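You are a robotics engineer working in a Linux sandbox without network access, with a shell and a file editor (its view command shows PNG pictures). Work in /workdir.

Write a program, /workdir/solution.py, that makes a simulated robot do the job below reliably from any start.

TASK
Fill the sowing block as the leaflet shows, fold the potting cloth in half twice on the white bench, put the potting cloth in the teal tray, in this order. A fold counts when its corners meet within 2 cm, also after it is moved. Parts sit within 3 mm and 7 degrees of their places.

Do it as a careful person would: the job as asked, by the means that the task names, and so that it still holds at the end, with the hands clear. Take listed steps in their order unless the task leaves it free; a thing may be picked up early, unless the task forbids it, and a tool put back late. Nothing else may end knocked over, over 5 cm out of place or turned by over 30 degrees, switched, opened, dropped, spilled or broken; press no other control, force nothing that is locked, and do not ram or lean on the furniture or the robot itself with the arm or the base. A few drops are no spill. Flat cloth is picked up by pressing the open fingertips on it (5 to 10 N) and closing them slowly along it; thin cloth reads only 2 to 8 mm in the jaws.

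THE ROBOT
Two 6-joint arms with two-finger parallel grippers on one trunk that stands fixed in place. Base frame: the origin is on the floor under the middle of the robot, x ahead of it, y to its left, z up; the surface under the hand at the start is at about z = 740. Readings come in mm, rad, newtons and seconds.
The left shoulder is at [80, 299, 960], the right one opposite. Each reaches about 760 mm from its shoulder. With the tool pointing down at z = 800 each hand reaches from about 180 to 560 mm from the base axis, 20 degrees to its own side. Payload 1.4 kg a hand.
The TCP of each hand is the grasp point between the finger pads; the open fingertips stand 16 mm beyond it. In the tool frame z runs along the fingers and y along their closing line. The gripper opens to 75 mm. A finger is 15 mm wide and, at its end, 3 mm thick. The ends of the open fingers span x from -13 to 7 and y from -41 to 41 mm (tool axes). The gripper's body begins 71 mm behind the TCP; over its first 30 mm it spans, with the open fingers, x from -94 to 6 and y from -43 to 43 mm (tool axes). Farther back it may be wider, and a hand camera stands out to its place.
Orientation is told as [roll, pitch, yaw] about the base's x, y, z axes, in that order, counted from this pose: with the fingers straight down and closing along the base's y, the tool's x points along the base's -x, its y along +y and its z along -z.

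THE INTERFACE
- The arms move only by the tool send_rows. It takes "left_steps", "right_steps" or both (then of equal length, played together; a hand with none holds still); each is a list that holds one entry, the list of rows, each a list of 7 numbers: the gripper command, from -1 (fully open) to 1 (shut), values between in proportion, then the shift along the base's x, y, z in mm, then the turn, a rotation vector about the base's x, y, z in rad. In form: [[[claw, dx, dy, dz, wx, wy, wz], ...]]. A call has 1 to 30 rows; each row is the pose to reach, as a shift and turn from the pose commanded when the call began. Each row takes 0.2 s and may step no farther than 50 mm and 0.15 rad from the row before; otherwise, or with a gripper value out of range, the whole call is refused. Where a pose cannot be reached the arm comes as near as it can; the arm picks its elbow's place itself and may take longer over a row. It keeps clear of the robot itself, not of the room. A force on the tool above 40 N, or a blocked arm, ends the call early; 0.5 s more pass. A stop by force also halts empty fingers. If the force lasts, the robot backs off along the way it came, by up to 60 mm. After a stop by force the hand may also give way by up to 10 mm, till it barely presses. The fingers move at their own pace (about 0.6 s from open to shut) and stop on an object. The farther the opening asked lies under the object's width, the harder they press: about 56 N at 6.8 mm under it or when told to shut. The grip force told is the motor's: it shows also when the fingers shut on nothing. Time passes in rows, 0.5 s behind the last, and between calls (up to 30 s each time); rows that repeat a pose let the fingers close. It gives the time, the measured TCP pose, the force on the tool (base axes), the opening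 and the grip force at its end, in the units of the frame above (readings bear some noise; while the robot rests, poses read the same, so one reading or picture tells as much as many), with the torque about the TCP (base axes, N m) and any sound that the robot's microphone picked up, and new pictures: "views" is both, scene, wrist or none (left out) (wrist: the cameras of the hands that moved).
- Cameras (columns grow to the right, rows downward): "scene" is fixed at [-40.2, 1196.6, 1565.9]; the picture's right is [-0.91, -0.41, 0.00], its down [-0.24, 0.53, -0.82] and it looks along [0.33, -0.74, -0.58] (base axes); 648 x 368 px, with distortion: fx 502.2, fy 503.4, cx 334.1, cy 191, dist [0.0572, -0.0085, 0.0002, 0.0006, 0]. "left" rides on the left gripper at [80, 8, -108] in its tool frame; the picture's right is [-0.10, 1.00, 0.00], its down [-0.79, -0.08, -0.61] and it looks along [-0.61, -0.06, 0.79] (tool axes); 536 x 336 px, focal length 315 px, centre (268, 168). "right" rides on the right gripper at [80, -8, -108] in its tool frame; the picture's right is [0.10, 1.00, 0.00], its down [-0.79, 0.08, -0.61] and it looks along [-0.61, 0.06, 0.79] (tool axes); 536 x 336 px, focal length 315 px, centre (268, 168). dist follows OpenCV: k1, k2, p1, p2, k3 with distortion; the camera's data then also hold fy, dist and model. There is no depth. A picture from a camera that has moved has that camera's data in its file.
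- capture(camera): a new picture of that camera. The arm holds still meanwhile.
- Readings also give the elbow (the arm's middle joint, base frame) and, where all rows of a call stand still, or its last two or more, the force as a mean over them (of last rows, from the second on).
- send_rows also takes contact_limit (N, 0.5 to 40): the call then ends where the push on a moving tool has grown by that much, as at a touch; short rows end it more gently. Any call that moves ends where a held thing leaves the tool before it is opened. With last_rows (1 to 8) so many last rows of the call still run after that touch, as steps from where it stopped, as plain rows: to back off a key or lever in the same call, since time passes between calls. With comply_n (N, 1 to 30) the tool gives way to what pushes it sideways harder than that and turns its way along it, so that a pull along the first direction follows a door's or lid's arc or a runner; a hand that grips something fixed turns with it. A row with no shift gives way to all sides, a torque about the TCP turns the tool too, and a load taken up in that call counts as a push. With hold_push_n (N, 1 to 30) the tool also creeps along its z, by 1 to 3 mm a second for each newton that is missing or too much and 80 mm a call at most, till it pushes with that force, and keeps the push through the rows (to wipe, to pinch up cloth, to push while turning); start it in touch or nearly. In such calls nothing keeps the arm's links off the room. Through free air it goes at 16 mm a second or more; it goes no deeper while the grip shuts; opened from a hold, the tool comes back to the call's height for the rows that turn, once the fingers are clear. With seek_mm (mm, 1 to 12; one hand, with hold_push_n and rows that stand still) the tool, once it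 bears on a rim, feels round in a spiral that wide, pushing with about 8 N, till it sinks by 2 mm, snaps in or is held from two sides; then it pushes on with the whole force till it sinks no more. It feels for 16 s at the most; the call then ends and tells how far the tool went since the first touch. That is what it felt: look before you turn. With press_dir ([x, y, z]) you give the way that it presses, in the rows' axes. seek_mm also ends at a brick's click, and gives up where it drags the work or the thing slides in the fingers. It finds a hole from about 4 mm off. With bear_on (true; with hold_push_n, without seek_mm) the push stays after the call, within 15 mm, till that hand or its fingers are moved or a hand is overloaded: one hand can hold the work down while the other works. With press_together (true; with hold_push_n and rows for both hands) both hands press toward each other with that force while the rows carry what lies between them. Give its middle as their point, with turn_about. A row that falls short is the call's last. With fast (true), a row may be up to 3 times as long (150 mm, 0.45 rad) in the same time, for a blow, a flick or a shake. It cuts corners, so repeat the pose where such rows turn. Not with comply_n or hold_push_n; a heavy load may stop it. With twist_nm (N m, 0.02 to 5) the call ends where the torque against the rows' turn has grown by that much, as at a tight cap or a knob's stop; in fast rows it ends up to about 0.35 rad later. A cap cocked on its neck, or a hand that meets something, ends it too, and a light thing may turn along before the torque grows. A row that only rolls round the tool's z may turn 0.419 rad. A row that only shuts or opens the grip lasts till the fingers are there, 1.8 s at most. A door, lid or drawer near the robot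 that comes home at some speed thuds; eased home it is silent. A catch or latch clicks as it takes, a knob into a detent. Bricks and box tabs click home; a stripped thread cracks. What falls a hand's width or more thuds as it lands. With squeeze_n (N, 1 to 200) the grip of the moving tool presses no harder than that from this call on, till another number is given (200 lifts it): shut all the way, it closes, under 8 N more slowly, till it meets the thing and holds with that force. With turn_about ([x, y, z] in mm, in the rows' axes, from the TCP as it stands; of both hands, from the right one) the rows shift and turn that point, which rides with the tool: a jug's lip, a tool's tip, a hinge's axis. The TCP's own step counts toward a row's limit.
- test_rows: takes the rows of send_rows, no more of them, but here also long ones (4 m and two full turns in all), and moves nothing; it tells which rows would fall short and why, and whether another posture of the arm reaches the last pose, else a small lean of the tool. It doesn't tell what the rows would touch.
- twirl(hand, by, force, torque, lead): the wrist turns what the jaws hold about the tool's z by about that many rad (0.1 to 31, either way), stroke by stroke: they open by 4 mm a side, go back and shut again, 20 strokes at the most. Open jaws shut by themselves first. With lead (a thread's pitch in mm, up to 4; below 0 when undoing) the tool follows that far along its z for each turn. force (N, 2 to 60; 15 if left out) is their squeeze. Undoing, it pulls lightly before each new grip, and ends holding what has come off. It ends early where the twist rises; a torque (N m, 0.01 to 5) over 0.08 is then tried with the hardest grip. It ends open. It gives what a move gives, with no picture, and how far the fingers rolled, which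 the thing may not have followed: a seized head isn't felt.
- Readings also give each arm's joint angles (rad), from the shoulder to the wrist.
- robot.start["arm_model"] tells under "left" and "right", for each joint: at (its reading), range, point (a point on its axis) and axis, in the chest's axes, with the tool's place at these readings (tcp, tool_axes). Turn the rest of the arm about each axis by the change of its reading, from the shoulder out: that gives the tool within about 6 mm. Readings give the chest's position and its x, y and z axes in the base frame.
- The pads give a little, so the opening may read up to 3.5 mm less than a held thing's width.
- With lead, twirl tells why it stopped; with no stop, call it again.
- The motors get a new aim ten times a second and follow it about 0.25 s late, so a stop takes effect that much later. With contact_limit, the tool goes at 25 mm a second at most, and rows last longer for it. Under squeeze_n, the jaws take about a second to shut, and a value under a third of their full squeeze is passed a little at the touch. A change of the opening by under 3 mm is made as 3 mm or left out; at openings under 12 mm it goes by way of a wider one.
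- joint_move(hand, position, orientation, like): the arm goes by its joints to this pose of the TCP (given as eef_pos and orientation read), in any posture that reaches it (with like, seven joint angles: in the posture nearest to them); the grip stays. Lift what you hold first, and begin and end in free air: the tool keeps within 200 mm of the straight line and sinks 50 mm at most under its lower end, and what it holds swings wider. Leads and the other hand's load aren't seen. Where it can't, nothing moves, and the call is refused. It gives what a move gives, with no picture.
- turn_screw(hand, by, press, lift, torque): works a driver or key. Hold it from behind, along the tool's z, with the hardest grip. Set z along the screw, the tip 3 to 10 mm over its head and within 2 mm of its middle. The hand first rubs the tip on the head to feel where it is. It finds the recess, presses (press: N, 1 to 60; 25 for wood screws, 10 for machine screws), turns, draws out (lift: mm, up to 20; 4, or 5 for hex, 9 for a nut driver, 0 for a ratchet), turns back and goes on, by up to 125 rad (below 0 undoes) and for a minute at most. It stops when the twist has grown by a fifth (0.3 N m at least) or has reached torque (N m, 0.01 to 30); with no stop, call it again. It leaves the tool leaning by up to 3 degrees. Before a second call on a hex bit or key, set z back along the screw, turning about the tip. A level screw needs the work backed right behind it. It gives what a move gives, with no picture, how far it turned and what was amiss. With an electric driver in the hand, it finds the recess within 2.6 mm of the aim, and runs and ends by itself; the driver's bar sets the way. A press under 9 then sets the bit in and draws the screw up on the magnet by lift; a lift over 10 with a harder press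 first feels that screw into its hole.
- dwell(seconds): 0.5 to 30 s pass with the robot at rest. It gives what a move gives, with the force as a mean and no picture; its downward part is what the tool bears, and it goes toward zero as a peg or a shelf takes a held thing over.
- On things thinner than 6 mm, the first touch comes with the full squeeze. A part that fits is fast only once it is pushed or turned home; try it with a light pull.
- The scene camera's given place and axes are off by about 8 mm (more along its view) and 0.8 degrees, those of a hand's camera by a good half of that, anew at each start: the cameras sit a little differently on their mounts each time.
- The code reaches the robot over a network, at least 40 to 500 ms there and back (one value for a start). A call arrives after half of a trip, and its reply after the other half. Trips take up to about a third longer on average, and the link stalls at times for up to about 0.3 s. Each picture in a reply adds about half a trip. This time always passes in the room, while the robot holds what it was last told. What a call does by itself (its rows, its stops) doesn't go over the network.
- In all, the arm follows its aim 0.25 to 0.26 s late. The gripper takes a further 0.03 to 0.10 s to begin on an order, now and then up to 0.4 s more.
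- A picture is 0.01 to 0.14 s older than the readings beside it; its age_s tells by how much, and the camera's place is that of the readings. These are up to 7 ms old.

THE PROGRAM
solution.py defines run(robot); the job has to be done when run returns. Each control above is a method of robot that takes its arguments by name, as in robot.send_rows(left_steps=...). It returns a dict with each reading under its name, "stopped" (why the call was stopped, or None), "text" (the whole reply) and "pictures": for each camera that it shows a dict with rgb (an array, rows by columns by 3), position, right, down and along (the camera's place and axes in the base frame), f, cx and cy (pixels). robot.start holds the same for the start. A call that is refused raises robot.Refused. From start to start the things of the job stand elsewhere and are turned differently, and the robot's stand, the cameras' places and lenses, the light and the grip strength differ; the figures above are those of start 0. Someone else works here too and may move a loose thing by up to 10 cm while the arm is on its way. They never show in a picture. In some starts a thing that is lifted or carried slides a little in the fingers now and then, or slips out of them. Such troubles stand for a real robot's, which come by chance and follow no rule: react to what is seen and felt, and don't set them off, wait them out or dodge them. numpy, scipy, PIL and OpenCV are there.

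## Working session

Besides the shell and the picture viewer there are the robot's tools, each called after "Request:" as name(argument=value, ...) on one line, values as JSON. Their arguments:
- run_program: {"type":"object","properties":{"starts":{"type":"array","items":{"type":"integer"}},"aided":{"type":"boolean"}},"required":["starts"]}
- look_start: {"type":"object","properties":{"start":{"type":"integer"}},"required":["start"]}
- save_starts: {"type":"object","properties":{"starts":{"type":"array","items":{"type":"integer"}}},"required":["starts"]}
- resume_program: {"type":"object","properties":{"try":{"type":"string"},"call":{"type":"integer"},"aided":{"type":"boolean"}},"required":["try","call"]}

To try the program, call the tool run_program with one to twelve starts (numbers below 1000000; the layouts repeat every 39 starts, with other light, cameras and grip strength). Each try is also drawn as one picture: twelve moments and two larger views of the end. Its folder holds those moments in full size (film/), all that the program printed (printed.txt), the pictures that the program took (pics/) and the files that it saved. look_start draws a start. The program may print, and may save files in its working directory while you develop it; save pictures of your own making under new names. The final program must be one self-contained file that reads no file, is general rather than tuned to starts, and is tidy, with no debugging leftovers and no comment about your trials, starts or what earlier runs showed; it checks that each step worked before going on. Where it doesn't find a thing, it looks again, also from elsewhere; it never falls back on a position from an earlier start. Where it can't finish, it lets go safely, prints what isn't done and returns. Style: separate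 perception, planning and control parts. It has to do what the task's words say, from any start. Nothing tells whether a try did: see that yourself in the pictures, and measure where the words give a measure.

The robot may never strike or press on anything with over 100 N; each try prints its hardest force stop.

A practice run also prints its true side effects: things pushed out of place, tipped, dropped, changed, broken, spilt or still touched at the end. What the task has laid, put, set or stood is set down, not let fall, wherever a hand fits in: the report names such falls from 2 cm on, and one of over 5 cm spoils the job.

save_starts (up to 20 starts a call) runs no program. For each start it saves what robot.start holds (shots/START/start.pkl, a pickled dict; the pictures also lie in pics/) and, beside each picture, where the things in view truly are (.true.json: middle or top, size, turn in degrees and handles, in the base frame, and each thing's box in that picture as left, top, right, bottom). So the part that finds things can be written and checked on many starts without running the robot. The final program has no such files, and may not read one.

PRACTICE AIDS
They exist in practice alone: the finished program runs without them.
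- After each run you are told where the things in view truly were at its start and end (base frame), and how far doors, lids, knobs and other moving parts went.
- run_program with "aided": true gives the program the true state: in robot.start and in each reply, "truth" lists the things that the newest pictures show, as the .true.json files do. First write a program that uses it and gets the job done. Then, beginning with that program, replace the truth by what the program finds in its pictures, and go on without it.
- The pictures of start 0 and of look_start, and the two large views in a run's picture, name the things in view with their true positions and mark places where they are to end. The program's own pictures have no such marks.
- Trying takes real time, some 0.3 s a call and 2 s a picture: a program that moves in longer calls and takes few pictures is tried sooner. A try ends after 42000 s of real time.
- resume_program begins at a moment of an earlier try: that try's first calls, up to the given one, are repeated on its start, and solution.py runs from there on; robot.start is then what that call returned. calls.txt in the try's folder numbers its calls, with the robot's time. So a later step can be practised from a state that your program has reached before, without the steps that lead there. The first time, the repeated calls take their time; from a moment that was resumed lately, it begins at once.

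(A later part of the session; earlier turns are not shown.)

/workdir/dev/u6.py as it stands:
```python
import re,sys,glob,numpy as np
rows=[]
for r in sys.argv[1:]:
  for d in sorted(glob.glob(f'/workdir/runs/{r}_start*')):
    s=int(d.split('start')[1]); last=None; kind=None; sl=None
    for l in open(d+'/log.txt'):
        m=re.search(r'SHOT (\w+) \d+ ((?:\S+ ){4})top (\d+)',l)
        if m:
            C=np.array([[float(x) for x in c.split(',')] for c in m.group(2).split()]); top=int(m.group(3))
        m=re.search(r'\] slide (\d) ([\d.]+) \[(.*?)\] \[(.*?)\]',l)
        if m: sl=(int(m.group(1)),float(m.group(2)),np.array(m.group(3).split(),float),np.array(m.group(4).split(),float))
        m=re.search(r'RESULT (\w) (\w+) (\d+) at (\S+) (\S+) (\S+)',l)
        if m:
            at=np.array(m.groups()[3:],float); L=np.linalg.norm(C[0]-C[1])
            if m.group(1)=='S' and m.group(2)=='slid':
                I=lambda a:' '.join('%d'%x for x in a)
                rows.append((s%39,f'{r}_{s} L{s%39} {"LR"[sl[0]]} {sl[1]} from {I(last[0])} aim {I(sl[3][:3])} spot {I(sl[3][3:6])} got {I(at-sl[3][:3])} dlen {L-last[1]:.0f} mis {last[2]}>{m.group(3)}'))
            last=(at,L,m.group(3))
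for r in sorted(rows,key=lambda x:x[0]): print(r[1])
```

Request:
run_program(starts=[156,162,165,171,174,176,177,180,182,183,145,157], aided=true)

```text
start 156: the program ran to its end; ended at 1470 s after 727 calls; force stops 0; side effects: none; picture: runs/100_start156/film.png
truly, at the start (base frame, mm): sowing block middle [530.0, 283.0, 754.0], turned -99.0 degrees; red seed tube middle [191.0, 462.0, 769.0], turned -167.0 degrees; yellow seed tube middle [397.0, 317.0, 769.0], turned -154.0 degrees; blue seed tube middle [355.0, 449.0, 769.0], turned -170.0 degrees; green seed tube middle [283.0, 448.0, 769.0], turned 57.0 degrees; purple seed tube middle [215.0, 168.0, 769.0], turned -139.0 degrees; soil tamper middle [362.0, 390.0, 775.0], turned -76.0 degrees; dust blower middle [307.0, 318.0, 782.0], turned -17.0 degrees; leaf brush middle [243.0, 263.0, 781.0], turned 118.0 degrees; dropper bottle middle [183.0, 348.0, 780.0], turned -24.0 degrees; seedling dibber middle [330.0, 560.0, 784.0], turned -169.0 degrees; potting cloth middle [420.0, -24.0, 741.0], its own corners [[226.0, 123.0, 742.0], [262.0, -198.0, 741.0], [603.0, -166.0, 741.0], [563.0, 148.0, 756.0]], 100% lying open; white bench top [498.0, 0.0, 740.0], turned -90.0 degrees
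truly, at the end (base frame, mm): sowing block middle [530.0, 283.0, 754.0], turned -99.0 degrees; red seed tube middle [575.0, 380.0, 779.0], turned -129.0 degrees; yellow seed tube middle [568.0, 330.0, 779.0], turned -104.0 degrees; blue seed tube middle [561.0, 279.0, 779.0], turned 131.0 degrees; green seed tube middle [552.0, 228.0, 779.0], turned -36.0 degrees; purple seed tube middle [545.0, 179.0, 779.0], turned -3.0 degrees; soil tamper middle [517.0, 390.0, 785.0], turned -80.0 degrees; dust blower middle [509.0, 338.0, 792.0], turned -17.0 degrees; leaf brush middle [500.0, 289.0, 791.0], turned -101.0 degrees; dropper bottle middle [494.0, 238.0, 790.0], turned -114.0 degrees; seedling dibber middle [485.0, 188.0, 794.0], turned 132.0 degrees; potting cloth middle [449.0, -376.0, 749.0], its own corners [[336.0, -364.0, 759.0], [342.0, -365.0, 745.0], [338.0, -362.0, 747.0], [344.0, -357.0, 758.0]], 27% lying open; white bench top [498.0, 0.0, 740.0], turned -90.0 degrees; teal tray top [461.0, -373.0, 744.0], turned -58.0 degrees; teal tray middle [461.0, -373.0, 752.0], turned -58.0 degrees
Done: the block is filled, and the cloth lies in the tray, folded twice.

start 162: the program ran to its end; ended at 952 s after 530 calls; force stops 0; side effects: none; picture: runs/100_start162/film.png
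truly, at the start (base frame, mm): sowing block middle [507.0, 291.0, 754.0], turned 82.0 degrees; red seed tube middle [374.0, 280.0, 769.0], turned -150.0 degrees; yellow seed tube middle [202.0, 419.0, 769.0], turned -90.0 degrees; blue seed tube middle [238.0, 252.0, 769.0], turned 122.0 degrees; green seed tube middle [447.0, 540.0, 769.0], turned 35.0 degrees; purple seed tube middle [292.0, 488.0, 769.0], turned -60.0 degrees; soil tamper middle [458.0, 467.0, 775.0], turned 24.0 degrees; dust blower middle [205.0, 484.0, 782.0], turned 3.0 degrees; leaf brush middle [390.0, 346.0, 781.0], turned -120.0 degrees; dropper bottle middle [319.0, 289.0, 780.0], turned 119.0 degrees; seedling dibber middle [331.0, 183.0, 784.0], turned -120.0 degrees; potting cloth middle [368.0, -44.0, 741.0], its own corners [[191.0, 123.0, 742.0], [193.0, -200.0, 741.0], [536.0, -204.0, 741.0], [534.0, 119.0, 741.0]], 100% lying open; white bench top [498.0, 0.0, 740.0], turned -90.0 degrees; teal tray top [467.0, -382.0, 744.0], turned -116.0 degrees; sowing leaflet middle [704.0, 209.0, 873.0], turned -89.0 degrees
truly, at the end (base frame, mm): sowing block middle [507.0, 291.0, 754.0], turned 82.0 degrees; red seed tube middle [464.0, 194.0, 779.0], turned 159.0 degrees; yellow seed tube middle [472.0, 244.0, 779.0], turned -159.0 degrees; blue seed tube middle [479.0, 295.0, 779.0], turned 96.0 degrees; green seed tube middle [486.0, 346.0, 779.0], turned 80.0 degrees; purple seed tube middle [493.0, 395.0, 779.0], turned -88.0 degrees; soil tamper middle [523.0, 184.0, 785.0], turned -32.0 degrees; dust blower middle [530.0, 236.0, 792.0], turned -16.0 degrees; leaf brush middle [537.0, 286.0, 791.0], turned -59.0 degrees; dropper bottle middle [545.0, 336.0, 790.0], turned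 96.0 degrees; seedling dibber middle [550.0, 388.0, 794.0], turned -91.0 degrees; potting cloth middle [343.0, -119.0, 747.0], its own corners [[218.0, -15.0, 741.0], [500.0, -124.0, 741.0], [503.0, -126.0, 743.0], [226.0, -18.0, 743.0]], 42% lying open; white bench top [498.0, 0.0, 740.0], turned -90.0 degrees; teal tray top [467.0, -382.0, 744.0], turned -116.0 degrees; teal tray middle [467.0, -382.0, 752.0], turned -116.0 degrees
Stopped: the cloth lies crumpled. Not done: fold it in half again; put the cloth in the teal tray.

start 165: the program ran to its end; ended at 1112 s after 619 calls; force stops 0; side effects: none; picture: runs/100_start165/film.png
truly, at the start (base frame, mm): sowing block middle [547.0, 344.0, 754.0], turned -95.0 degrees; red seed tube middle [270.0, 399.0, 769.0], turned 59.0 degrees; yellow seed tube middle [400.0, 237.0, 769.0], turned -167.0 degrees; blue seed tube middle [370.0, 554.0, 769.0], turned 72.0 degrees; green seed tube middle [442.0, 418.0, 769.0], turned 109.0 degrees; purple seed tube middle [268.0, 345.0, 769.0], turned 173.0 degrees; soil tamper middle [294.0, 558.0, 775.0], turned 22.0 degrees; dust blower middle [334.0, 437.0, 782.0], turned -42.0 degrees; leaf brush middle [276.0, 454.0, 781.0], turned 166.0 degrees; dropper bottle middle [314.0, 255.0, 780.0], turned -116.0 degrees; seedling dibber middle [226.0, 280.0, 784.0], turned 82.0 degrees; potting cloth middle [415.0, 16.0, 741.0], its own corners [[238.0, 183.0, 742.0], [241.0, -141.0, 741.0], [584.0, -144.0, 741.0], [581.0, 180.0, 741.0]], 100% lying open; white bench top [498.0, 50.0, 740.0], turned -90.0 degrees; teal tray top [490.0, -358.0, 744.0], turned -101.0 degrees
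truly, at the end (base frame, mm): sowing block middle [547.0, 344.0, 754.0], turned -95.0 degrees; red seed tube middle [586.0, 444.0, 779.0], turned 8.0 degrees; yellow seed tube middle [581.0, 393.0, 779.0], turned -107.0 degrees; blue seed tube middle [578.0, 341.0, 779.0], turned 38.0 degrees; green seed tube middle [573.0, 291.0, 779.0], turned 91.0 degrees; purple seed tube middle [569.0, 240.0, 779.0], turned 94.0 degrees; soil tamper middle [525.0, 448.0, 785.0], turned -1.0 degrees; dust blower middle [521.0, 397.0, 792.0], turned -47.0 degrees; leaf brush middle [517.0, 346.0, 791.0], turned -144.0 degrees; dropper bottle middle [513.0, 297.0, 790.0], turned -36.0 degrees; seedling dibber middle [508.0, 246.0, 794.0], turned 139.0 degrees; potting cloth middle [494.0, -355.0, 749.0], its own corners [[436.0, -259.0, 758.0], [435.0, -266.0, 745.0], [435.0, -261.0, 747.0], [442.0, -258.0, 756.0]], 27% lying open; white bench top [498.0, 50.0, 740.0], turned -90.0 degrees; teal tray top [490.0, -358.0, 744.0], turned -101.0 degrees; teal tray middle [490.0, -358.0, 752.0], turned -101.0 degrees
Done: the block is filled, and the cloth lies in the tray, folded twice.

start 171: the program ran to its end; ended at 1161 s after 554 calls; force stops 0; side effects: none; picture: runs/100_start171/film.png
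truly, at the start (base frame, mm): sowing block middle [513.0, 250.0, 754.0], turned -90.0 degrees; red seed tube middle [448.0, 517.0, 769.0], turned -33.0 degrees; yellow seed tube middle [391.0, 391.0, 769.0], turned -57.0 degrees; blue seed tube middle [617.0, 228.0, 769.0], turned -140.0 degrees; green seed tube middle [418.0, 140.0, 769.0], turned -138.0 degrees; purple seed tube middle [312.0, 221.0, 769.0], turned 81.0 degrees; soil tamper middle [410.0, 314.0, 775.0], turned 74.0 degrees; dust blower middle [255.0, 264.0, 782.0], turned 180.0 degrees; leaf brush middle [313.0, 337.0, 781.0], turned 169.0 degrees; dropper bottle middle [365.0, 124.0, 780.0], turned -154.0 degrees; seedling dibber middle [234.0, 210.0, 784.0], turned 19.0 degrees; potting cloth middle [479.0, -70.0, 741.0], its own corners [[302.0, 97.0, 742.0], [305.0, -227.0, 741.0], [648.0, -230.0, 741.0], [645.0, 94.0, 741.0]], 100% lying open; white bench top [548.0, -50.0, 740.0], turned -90.0 degrees; teal tray top [489.0, -421.0, 744.0], turned -123.0 degrees
truly, at the end (base frame, mm): sowing block middle [513.0, 250.0, 754.0], turned -90.0 degrees; green seed tube middle [544.0, 198.0, 779.0], turned 174.0 degrees; purple seed tube middle [543.0, 147.0, 779.0], turned 82.0 degrees; leaf brush middle [484.0, 249.0, 791.0], turned 75.0 degrees; dropper bottle middle [484.0, 199.0, 790.0], turned 152.0 degrees; seedling dibber middle [483.0, 149.0, 794.0], turned 87.0 degrees; potting cloth middle [401.0, -169.0, 749.0], its own corners [[292.0, -46.0, 741.0], [524.0, -222.0, 741.0], [527.0, -223.0, 743.0], [300.0, -51.0, 743.0]], 38% lying open; white bench top [548.0, -50.0, 740.0], turned -90.0 degrees; teal tray top [489.0, -421.0, 744.0], turned -123.0 degrees; teal tray middle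 [489.0, -421.0, 752.0], turned -123.0 degrees
Stopped: the potting cloth was not found. Not done: fold it in half again; put the cloth in the teal tray.

start 174: the program ran to its end; ended at 910 s after 499 calls; force stops 0; side effects: none; picture: runs/100_start174/film.png
truly, at the start (base frame, mm): sowing block middle [513.0, 250.0, 754.0], turned -90.0 degrees; red seed tube middle [353.0, 147.0, 769.0], turned -18.0 degrees; yellow seed tube middle [602.0, 287.0, 769.0], turned -15.0 degrees; blue seed tube middle [416.0, 215.0, 769.0], turned 100.0 degrees; green seed tube middle [319.0, 269.0, 769.0], turned -84.0 degrees; purple seed tube middle [530.0, 444.0, 769.0], turned 99.0 degrees; soil tamper middle [295.0, 418.0, 775.0], turned 34.0 degrees; dust blower middle [258.0, 311.0, 782.0], turned -8.0 degrees; leaf brush middle [334.0, 345.0, 781.0], turned 71.0 degrees; dropper bottle middle [402.0, 302.0, 780.0], turned 41.0 degrees; seedling dibber middle [299.0, 122.0, 784.0], turned -12.0 degrees; potting cloth middle [418.0, -92.0, 741.0], its own corners [[237.0, 71.0, 742.0], [248.0, -253.0, 741.0], [590.0, -248.0, 741.0], [580.0, 76.0, 741.0]], 100% lying open; white bench top [548.0, -50.0, 740.0], turned -90.0 degrees
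truly, at the end (base frame, mm): sowing block middle [513.0, 250.0, 754.0], turned -90.0 degrees; red seed tube middle [544.0, 352.0, 779.0], turned 66.0 degrees; yellow seed tube middle [544.0, 301.0, 779.0], turned 47.0 degrees; blue seed tube middle [544.0, 249.0, 779.0], turned 108.0 degrees; green seed tube middle [544.0, 198.0, 779.0], turned -139.0 degrees; purple seed tube middle [543.0, 147.0, 779.0], turned 64.0 degrees; soil tamper middle [482.0, 351.0, 785.0], turned 34.0 degrees; dust blower middle [482.0, 301.0, 792.0], turned 49.0 degrees; leaf brush middle [484.0, 250.0, 791.0], turned -25.0 degrees; dropper bottle middle [483.0, 200.0, 790.0], turned 27.0 degrees; seedling dibber middle [482.0, 147.0, 794.0], turned 25.0 degrees; potting cloth middle [400.0, -170.0, 750.0], its own corners [[281.0, -58.0, 741.0], [528.0, -212.0, 741.0], [533.0, -214.0, 743.0], [289.0, -60.0, 743.0]], 38% lying open; white bench top [548.0, -50.0, 740.0], turned -90.0 degrees; teal tray top [428.0, -447.0, 744.0], turned -105.0 degrees; teal tray middle [428.0, -447.0, 752.0], turned -105.0 degrees
Stopped: the potting cloth was not found. Not done: fold it in half again; put the cloth in the teal tray.

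start 176: the program ran to its end; ended at 1173 s after 645 calls; force stops 0; side effects: none; picture: runs/100_start176/film.png
truly, at the start (base frame, mm): sowing block middle [619.0, 312.0, 754.0], turned -78.0 degrees; red seed tube middle [405.0, 271.0, 769.0], turned 20.0 degrees; yellow seed tube middle [355.0, 178.0, 769.0], turned -127.0 degrees; blue seed tube middle [467.0, 542.0, 769.0], turned 150.0 degrees; green seed tube middle [284.0, 149.0, 769.0], turned -169.0 degrees; purple seed tube middle [311.0, 413.0, 769.0], turned 33.0 degrees; soil tamper middle [463.0, 188.0, 775.0], turned 32.0 degrees; dust blower middle [315.0, 354.0, 782.0], turned 109.0 degrees; leaf brush middle [493.0, 387.0, 781.0], turned 30.0 degrees; dropper bottle middle [475.0, 254.0, 780.0], turned -88.0 degrees; seedling dibber middle [342.0, 236.0, 784.0], turned -52.0 degrees; potting cloth middle [497.0, -42.0, 741.0], its own corners [[312.0, 116.0, 742.0], [331.0, -207.0, 741.0], [673.0, -194.0, 741.0], [654.0, 129.0, 741.0]], 100% lying open; white bench top [598.0, 0.0, 740.0], turned -90.0 degrees; teal tray top [442.0, -328.0, 744.0], turned -88.0 degrees; teal tray middle [442.0, -328.0, 752.0], turned -88.0 degrees
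truly, at the end (base frame, mm): sowing block middle [619.0, 312.0, 754.0], turned -78.0 degrees; red seed tube middle [627.0, 417.0, 779.0], turned 38.0 degrees; yellow seed tube middle [638.0, 367.0, 779.0], turned -138.0 degrees; blue seed tube middle [649.0, 318.0, 779.0], turned 121.0 degrees; green seed tube middle [660.0, 269.0, 779.0], turned -98.0 degrees; purple seed tube middle [671.0, 218.0, 779.0], turned 51.0 degrees; soil tamper middle [569.0, 406.0, 785.0], turned 80.0 degrees; dust blower middle [579.0, 355.0, 792.0], turned 83.0 degrees; leaf brush middle [589.0, 306.0, 791.0], turned -32.0 degrees; dropper bottle middle [601.0, 255.0, 790.0], turned -136.0 degrees; seedling dibber middle [611.0, 206.0, 794.0], turned -49.0 degrees; potting cloth middle [434.0, -325.0, 749.0], its own corners [[344.0, -261.0, 758.0], [347.0, -264.0, 745.0], [344.0, -260.0, 747.0], [350.0, -259.0, 757.0]], 26% lying open; white bench top [598.0, 0.0, 740.0], turned -90.0 degrees; teal tray top [442.0, -328.0, 744.0], turned -88.0 degrees; teal tray middle [442.0, -328.0, 752.0], turned -88.0 degrees
Done: the block is filled, and the cloth lies in the tray, folded twice.

start 177: the program ran to its end; ended at 1185 s after 650 calls; force stops 0; side effects: none; picture: runs/100_start177/film.png
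truly, at the start (base frame, mm): sowing block middle [612.0, 335.0, 754.0], turned -94.0 degrees; red seed tube middle [494.0, 226.0, 769.0], turned -112.0 degrees; yellow seed tube middle [308.0, 340.0, 769.0], turned -166.0 degrees; blue seed tube middle [475.0, 394.0, 769.0], turned 92.0 degrees; green seed tube middle [363.0, 478.0, 769.0], turned 91.0 degrees; purple seed tube middle [433.0, 273.0, 769.0], turned -38.0 degrees; soil tamper middle [433.0, 333.0, 775.0], turned 121.0 degrees; dust blower middle [317.0, 173.0, 782.0], turned 145.0 degrees; leaf brush middle [392.0, 387.0, 781.0], turned -93.0 degrees; dropper bottle middle [430.0, 156.0, 780.0], turned 169.0 degrees; seedling dibber middle [490.0, 284.0, 784.0], turned -67.0 degrees; potting cloth middle [454.0, -42.0, 741.0], its own corners [[289.0, 137.0, 742.0], [269.0, -186.0, 741.0], [611.0, -213.0, 741.0], [631.0, 110.0, 741.0]], 100% lying open; white bench top [598.0, 0.0, 740.0], turned -90.0 degrees; teal tray middle [470.0, -364.0, 752.0], turned -122.0 degrees
truly, at the end (base frame, mm): sowing block middle [612.0, 335.0, 754.0], turned -94.0 degrees; red seed tube middle [648.0, 434.0, 779.0], turned -118.0 degrees; yellow seed tube middle [646.0, 383.0, 779.0], turned 123.0 degrees; blue seed tube middle [643.0, 332.0, 779.0], turned 82.0 degrees; soil tamper middle [589.0, 439.0, 785.0], turned 160.0 degrees; dust blower middle [585.0, 388.0, 792.0], turned 179.0 degrees; leaf brush middle [583.0, 337.0, 791.0], turned -43.0 degrees; dropper bottle middle [578.0, 286.0, 790.0], turned -112.0 degrees; seedling dibber middle [574.0, 236.0, 794.0], turned -72.0 degrees; potting cloth middle [461.0, -367.0, 749.0], its own corners [[420.0, -263.0, 759.0], [420.0, -269.0, 745.0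], [419.0, -264.0, 747.0], [431.0, -267.0, 758.0]], 27% lying open; teal tray top [470.0, -365.0, 744.0], turned -122.0 degrees; teal tray middle [470.0, -365.0, 752.0], turned -122.0 degrees
Done: the block is filled, and the cloth lies in the tray, folded twice.

start 180: the program ran to its end; ended at 1021 s after 606 calls; force stops 0; side effects: none; picture: runs/100_start180/film.png
truly, at the start (base frame, mm): sowing block middle [531.0, 337.0, 754.0], turned 89.0 degrees; red seed tube middle [292.0, 436.0, 769.0], turned -5.0 degrees; yellow seed tube middle [302.0, 247.0, 769.0], turned 6.0 degrees; blue seed tube middle [244.0, 325.0, 769.0], turned 100.0 degrees; green seed tube middle [263.0, 201.0, 769.0], turned 68.0 degrees; purple seed tube middle [203.0, 183.0, 769.0], turned 146.0 degrees; soil tamper middle [293.0, 506.0, 775.0], turned 29.0 degrees; dust blower middle [425.0, 269.0, 782.0], turned 150.0 degrees; leaf brush middle [318.0, 153.0, 781.0], turned -35.0 degrees; dropper bottle middle [373.0, 473.0, 780.0], turned -4.0 degrees; seedling dibber middle [408.0, 413.0, 784.0], turned 153.0 degrees; potting cloth middle [425.0, -42.0, 741.0], its own corners [[247.0, 124.0, 742.0], [252.0, -200.0, 741.0], [595.0, -201.0, 741.0], [590.0, 123.0, 741.0]], 100% lying open; white bench top [498.0, 0.0, 740.0], turned -90.0 degrees; teal tray middle [399.0, -340.0, 752.0], turned -90.0 degrees
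truly, at the end (base frame, mm): sowing block middle [531.0, 337.0, 754.0], turned 89.0 degrees; red seed tube middle [499.0, 235.0, 779.0], turned -74.0 degrees; yellow seed tube middle [500.0, 287.0, 779.0], turned -32.0 degrees; blue seed tube middle [502.0, 338.0, 779.0], turned 157.0 degrees; green seed tube middle [502.0, 389.0, 779.0], turned -165.0 degrees; purple seed tube middle [504.0, 439.0, 779.0], turned 74.0 degrees; soil tamper middle [558.0, 235.0, 785.0], turned -40.0 degrees; dust blower middle [560.0, 286.0, 792.0], turned 152.0 degrees; leaf brush middle [561.0, 336.0, 791.0], turned 68.0 degrees; dropper bottle middle [563.0, 387.0, 790.0], turned -84.0 degrees; seedling dibber middle [562.0, 438.0, 794.0], turned 151.0 degrees; potting cloth middle [405.0, -335.0, 749.0], its own corners [[329.0, -253.0, 758.0], [331.0, -258.0, 745.0], [330.0, -252.0, 747.0], [337.0, -251.0, 756.0]], 26% lying open; white bench top [498.0, 0.0, 740.0], turned -90.0 degrees; teal tray top [399.0, -340.0, 744.0], turned -90.0 degrees; teal tray middle [399.0, -340.0, 752.0], turned -90.0 degrees
Done: the block is filled, and the cloth lies in the tray, folded twice.

start 182: the program ran to its end; ended at 1021 s after 632 calls; force stops 0; side effects: none; picture: runs/100_start182/film.png
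truly, at the start (base frame, mm): sowing block middle [670.0, 392.0, 754.0], turned -77.0 degrees; red seed tube middle [422.0, 353.0, 769.0], turned 99.0 degrees; yellow seed tube middle [535.0, 335.0, 769.0], turned -48.0 degrees; blue seed tube middle [477.0, 586.0, 769.0], turned 129.0 degrees; green seed tube middle [358.0, 495.0, 769.0], turned -179.0 degrees; purple seed tube middle [336.0, 143.0, 769.0], turned -19.0 degrees; soil tamper middle [442.0, 436.0, 775.0], turned -124.0 degrees; dust blower middle [525.0, 467.0, 782.0], turned -64.0 degrees; leaf brush middle [401.0, 277.0, 781.0], turned 61.0 degrees; dropper bottle middle [413.0, 550.0, 780.0], turned 178.0 degrees; seedling dibber middle [473.0, 296.0, 784.0], turned -129.0 degrees; potting cloth middle [560.0, 10.0, 741.0], its own corners [[373.0, 165.0, 742.0], [396.0, -158.0, 741.0], [739.0, -139.0, 741.0], [715.0, 184.0, 741.0]], 100% lying open; white bench top [648.0, 50.0, 740.0], turned -90.0 degrees; teal tray top [475.0, -295.0, 744.0], turned -91.0 degrees; teal tray middle [475.0, -295.0, 752.0], turned -91.0 degrees
truly, at the end (base frame, mm): sowing block middle [670.0, 392.0, 754.0], turned -77.0 degrees; red seed tube middle [677.0, 498.0, 779.0], turned 99.0 degrees; yellow seed tube middle [687.0, 447.0, 779.0], turned -9.0 degrees; blue seed tube middle [698.0, 399.0, 779.0], turned 123.0 degrees; green seed tube middle [710.0, 349.0, 779.0], turned 153.0 degrees; purple seed tube middle [721.0, 299.0, 779.0], turned 30.0 degrees; soil tamper middle [617.0, 484.0, 785.0], turned -115.0 degrees; dust blower middle [630.0, 435.0, 792.0], turned -70.0 degrees; leaf brush middle [641.0, 385.0, 791.0], turned 84.0 degrees; dropper bottle middle [653.0, 336.0, 790.0], turned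 146.0 degrees; seedling dibber middle [662.0, 286.0, 794.0], turned -130.0 degrees; potting cloth middle [471.0, -295.0, 749.0], its own corners [[388.0, -220.0, 760.0], [390.0, -226.0, 745.0], [389.0, -223.0, 747.0], [399.0, -214.0, 757.0]], 26% lying open; white bench top [648.0, 50.0, 740.0], turned -90.0 degrees; teal tray top [475.0, -295.0, 744.0], turned -91.0 degrees; teal tray middle [475.0, -295.0, 752.0], turned -91.0 degrees
Done: the block is filled, and the cloth lies in the tray, folded twice.

start 183: the program ran to its end; ended at 1069 s after 629 calls; force stops 0; side effects: none; picture: runs/100_start183/film.png
truly, at the start (base frame, mm): sowing block middle [557.0, 412.0, 754.0], turned 93.0 degrees; red seed tube middle [377.0, 284.0, 769.0], turned -89.0 degrees; yellow seed tube middle [403.0, 365.0, 769.0], turned 11.0 degrees; blue seed tube middle [375.0, 538.0, 769.0], turned -178.0 degrees; green seed tube middle [289.0, 324.0, 769.0], turned 100.0 degrees; purple seed tube middle [571.0, 218.0, 769.0], turned -6.0 degrees; soil tamper middle [444.0, 559.0, 775.0], turned 8.0 degrees; dust blower middle [279.0, 478.0, 782.0], turned -90.0 degrees; leaf brush middle [443.0, 290.0, 781.0], turned -110.0 degrees; dropper bottle middle [368.0, 417.0, 780.0], turned -166.0 degrees; seedling dibber middle [308.0, 231.0, 784.0], turned -82.0 degrees; potting cloth middle [402.0, 34.0, 741.0], its own corners [[220.0, 195.0, 742.0], [233.0, -128.0, 741.0], [576.0, -120.0, 741.0], [562.0, 203.0, 741.0]], 100% lying open; white bench top [548.0, 50.0, 740.0], turned -90.0 degrees; teal tray top [436.0, -298.0, 744.0], turned -105.0 degrees; teal tray middle [436.0, -298.0, 752.0], turned -105.0 degrees
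truly, at the end (base frame, mm): sowing block middle [557.0, 412.0, 754.0], turned 93.0 degrees; green seed tube middle [525.0, 462.0, 779.0], turned 134.0 degrees; purple seed tube middle [523.0, 513.0, 779.0], turned 29.0 degrees; leaf brush middle [587.0, 413.0, 791.0], turned -45.0 degrees; dropper bottle middle [585.0, 465.0, 790.0], turned -119.0 degrees; seedling dibber middle [581.0, 515.0, 794.0], turned -14.0 degrees; potting cloth middle [432.0, -296.0, 749.0], its own corners [[373.0, -197.0, 760.0], [375.0, -205.0, 745.0], [378.0, -199.0, 746.0], [384.0, -199.0, 758.0]], 26% lying open; white bench top [548.0, 50.0, 740.0], turned -90.0 degrees; teal tray top [436.0, -298.0, 744.0], turned -105.0 degrees; teal tray middle [436.0, -298.0, 752.0], turned -105.0 degrees
Done: the block is filled, and the cloth lies in the tray, folded twice.

start 145: the program ran to its end; ended at 1383 s after 721 calls; force stops 0; side effects: none; picture: runs/100_start145/film.png
truly, at the start (base frame, mm): sowing block middle [558.0, 395.0, 754.0], turned -99.0 degrees; red seed tube middle [422.0, 480.0, 769.0], turned -165.0 degrees; yellow seed tube middle [397.0, 392.0, 769.0], turned -137.0 degrees; blue seed tube middle [281.0, 444.0, 769.0], turned 47.0 degrees; green seed tube middle [349.0, 450.0, 769.0], turned -18.0 degrees; purple seed tube middle [248.0, 369.0, 769.0], turned 97.0 degrees; soil tamper middle [422.0, 552.0, 775.0], turned -42.0 degrees; dust blower middle [350.0, 511.0, 782.0], turned -52.0 degrees; leaf brush middle [282.0, 235.0, 781.0], turned -146.0 degrees; dropper bottle middle [413.0, 306.0, 780.0], turned -49.0 degrees; seedling dibber middle [295.0, 314.0, 784.0], turned -9.0 degrees; potting cloth middle [457.0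, 26.0, 741.0], its own corners [[272.0, 184.0, 742.0], [291.0, -139.0, 741.0], [633.0, -126.0, 741.0], [614.0, 197.0, 741.0]], 100% lying open; white bench top [548.0, 50.0, 740.0], turned -90.0 degrees
truly, at the end (base frame, mm): sowing block middle [558.0, 395.0, 754.0], turned -99.0 degrees; red seed tube middle [603.0, 491.0, 779.0], turned -152.0 degrees; yellow seed tube middle [596.0, 441.0, 779.0], turned -117.0 degrees; blue seed tube middle [587.0, 390.0, 779.0], turned -16.0 degrees; green seed tube middle [580.0, 339.0, 779.0], turned -51.0 degrees; purple seed tube middle [572.0, 289.0, 779.0], turned 16.0 degrees; soil tamper middle [543.0, 500.0, 785.0], turned -54.0 degrees; dust blower middle [537.0, 450.0, 792.0], turned -70.0 degrees; leaf brush middle [529.0, 399.0, 791.0], turned -28.0 degrees; dropper bottle middle [521.0, 350.0, 790.0], turned 16.0 degrees; seedling dibber middle [512.0, 300.0, 794.0], turned -23.0 degrees; potting cloth middle [478.0, -314.0, 749.0], its own corners [[415.0, -228.0, 750.0], [447.0, -206.0, 745.0], [441.0, -203.0, 746.0], [438.0, -223.0, 758.0]], 28% lying open; white bench top [548.0, 50.0, 740.0], turned -90.0 degrees; teal tray top [482.0, -310.0, 744.0], turned -113.0 degrees; teal tray middle [482.0, -310.0, 752.0], turned -113.0 degrees
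Done: the block is filled, and the cloth lies in the tray, folded twice.

start 157: the program ran to its end; ended at 1433 s after 743 calls; force stops 0; side effects: none; picture: runs/100_start157/film.png
truly, at the start (base frame, mm): sowing block middle [525.0, 223.0, 754.0], turned -90.0 degrees; red seed tube middle [415.0, 220.0, 769.0], turned -65.0 degrees; yellow seed tube middle [254.0, 227.0, 769.0], turned -5.0 degrees; blue seed tube middle [231.0, 294.0, 769.0], turned 167.0 degrees; green seed tube middle [429.0, 382.0, 769.0], turned -169.0 degrees; purple seed tube middle [333.0, 245.0, 769.0], turned -13.0 degrees; soil tamper middle [321.0, 419.0, 775.0], turned 12.0 degrees; dust blower middle [385.0, 315.0, 782.0], turned -13.0 degrees; leaf brush middle [545.0, 436.0, 781.0], turned 126.0 degrees; dropper bottle middle [351.0, 147.0, 780.0], turned 141.0 degrees; seedling dibber middle [301.0, 297.0, 784.0], turned -159.0 degrees; potting cloth middle [402.0, -83.0, 741.0], its own corners [[241.0, 99.0, 742.0], [214.0, -223.0, 741.0], [556.0, -257.0, 741.0], [582.0, 65.0, 741.0]], 100% lying open; white bench top [548.0, -50.0, 740.0], turned -90.0 degrees
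truly, at the end (base frame, mm): sowing block middle [525.0, 223.0, 754.0], turned -90.0 degrees; red seed tube middle [556.0, 325.0, 779.0], turned 0.0 degrees; yellow seed tube middle [555.0, 274.0, 779.0], turned 122.0 degrees; blue seed tube middle [556.0, 223.0, 779.0], turned 80.0 degrees; green seed tube middle [556.0, 171.0, 779.0], turned 113.0 degrees; purple seed tube middle [556.0, 120.0, 779.0], turned -12.0 degrees; soil tamper middle [496.0, 324.0, 785.0], turned 21.0 degrees; dust blower middle [495.0, 273.0, 792.0], turned -19.0 degrees; leaf brush middle [495.0, 224.0, 791.0], turned 42.0 degrees; dropper bottle middle [496.0, 171.0, 790.0], turned 82.0 degrees; potting cloth middle [481.0, -458.0, 750.0], its own corners [[372.0, -470.0, 754.0], [385.0, -389.0, 745.0], [379.0, -420.0, 745.0], [395.0, -422.0, 760.0]], 29% lying open; teal tray top [492.0, -460.0, 744.0], turned -71.0 degrees; teal tray middle [492.0, -460.0, 752.0], turned -71.0 degrees
Done: the block is filled, and the cloth lies in the tray, folded twice.
```

```bash
cd /workdir/dev && ls; wc -l ../src/*; python3 u6.py 100
```

```text
_kin_part.py
armarm.pkl
atdata.py
build.sh
calib.pkl
cals.py
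cb.py
ch.py
ci.py
cj.py
ck.py
cl.py
clothlib.py
cm.py
cm_left.py
cm_mirror.py
common.py
cw.py
cx.py
cy.py
cz.py
devhead.py
devrun.py
dry.sh
e1.py
e2.py
e3.py
e4.py
e5.py
e6.py
e7.py
ed.py
errmodel.py
explib.py
explib2.py
fake.py
finger.pkl
fitblock.py
fitfinger.py
fitprof.py
k.py
kin.py
layouts.pkl
lg.sh
lib.py
log.txt
mkat.py
mkcal.py
mkgaps.py
mkreplay.py
mkres.py
off.py
p1.py
p1_tray30.py
p2.py
pic.py
pv.py
rd.py
rect.py
resdata.py
rh.py
rp.py
rq.py
shots.py
show.py
sights.pkl
sp.py
src_058
src_060
src_065
src_066
src_067
src_068
src_084
src_095
src_096
src_before_flip
st.sh
strips0.pkl
strips1.pkl
t1.py
t10.py
t11.py
t12.py
t13.py
t14.py
t15.py
t16.py
t17.py
t18.py
t19.py
t2.py
t20.py
t21.py
t22.py
t23.py
t24.py
t25.py
t26.py
t27.py
t28.py
t29.py
t3.py
t30.py
t31.py
t32.py
t33.py
t34.py
t35.py
t36.py
t37.py
t38.py
t4.py
t40.py
t41.py
t42.py
t43.py
t44.py
t45.py
t46.py
t47.py
t48.py
t49.py
t5.py
t50.py
t51.py
t52.py
t53.py
t54.py
t55.py
t56.py
t57.py
t58.py
t59.py
t6.py
t60.py
t61.py
t63.py
t64.py
t7.py
t70.py
t71.py
t72.py
t73.py
t74.py
t75.py
t76.py
t77.py
t8.py
t80.py
t81.py
t82.py
t83.py
t84.json
t84.py
t85.py
t86.py
t87.py
t88.py
t89.py
t9.py
t90.py
t91.py
t92.py
t93.py
t94.py
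t95.py
t96.py
t97.py
t98.py
t99.py
tags.py
tr.sh
tt.py
u1.py
u10.py
u11.py
u12.py
u2.py
u3.py
u4.py
u5.py
u6.py
u7.py
u8.py
u9.py
v1.py
x1.py
x2.py
x3.py
x4.py
x5.py
x6.py
x7.py
x8.py
y1.py
   157 ../src/00_head.py
   158 ../src/10_things.py
    90 ../src/12_parts.py
   324 ../src/20_see.py
   114 ../src/25_seeparts.py
   100 ../src/28_seecloth.py
   135 ../src/40_plan.py
   167 ../src/44_grasps.py
   467 ../src/46_folds.py
   174 ../src/60_control.py
    84 ../src/64_press.py
   220 ../src/70_survey.py
   201 ../src/74_fill.py
    95 ../src/76_watch.py
   216 ../src/78_fold.py
    21 ../src/90_run.py
  2723 total
100_156 L0 L 0.2 from 380 -36 -1 aim 333 -80 88 spot 0 132 -90 got -10 -34 -18 dlen 1 mis 7>6
100_156 L0 L 0.4 from 323 -114 70 aim 438 -55 89 spot 16 -51 -145 got 3 -2 -1 dlen -0 mis 6>6
100_157 L1 R 1.4 from 379 -111 2 aim 437 -111 92 spot -40 -81 0 got 12 9 -9 dlen -4 mis 6>5
100_165 L9 R 1.2 from 382 -20 2 aim 487 -59 85 spot -39 -79 -1 got 2 -1 -2 dlen 0 mis 6>6
100_176 L20 R 0.9 from 380 -13 2 aim 485 -19 87 spot -38 -73 -2 got 2 -2 -2 dlen -1 mis 7>7
100_177 L21 R 1.5 from 379 2 2 aim 504 -56 95 spot -39 -27 0 got 5 2 -10 dlen 1 mis 6>6
100_180 L24 R 1.5 from 381 -22 0 aim 468 -56 83 spot -39 -81 0 got 5 2 -5 dlen -1 mis 7>6
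100_182 L26 R 1.4 from 380 18 -1 aim 495 13 91 spot -26 -81 -21 got 3 3 -1 dlen -1 mis 9>8
100_183 L27 R 0.9 from 379 30 0 aim 467 25 90 spot -35 -81 -7 got 4 5 -3 dlen -1 mis 9>8
100_145 L28 R 0.4 from 381 41 0 aim 470 19 91 spot -35 -81 -7 got 3 2 -4 dlen -2 mis 9>9
```

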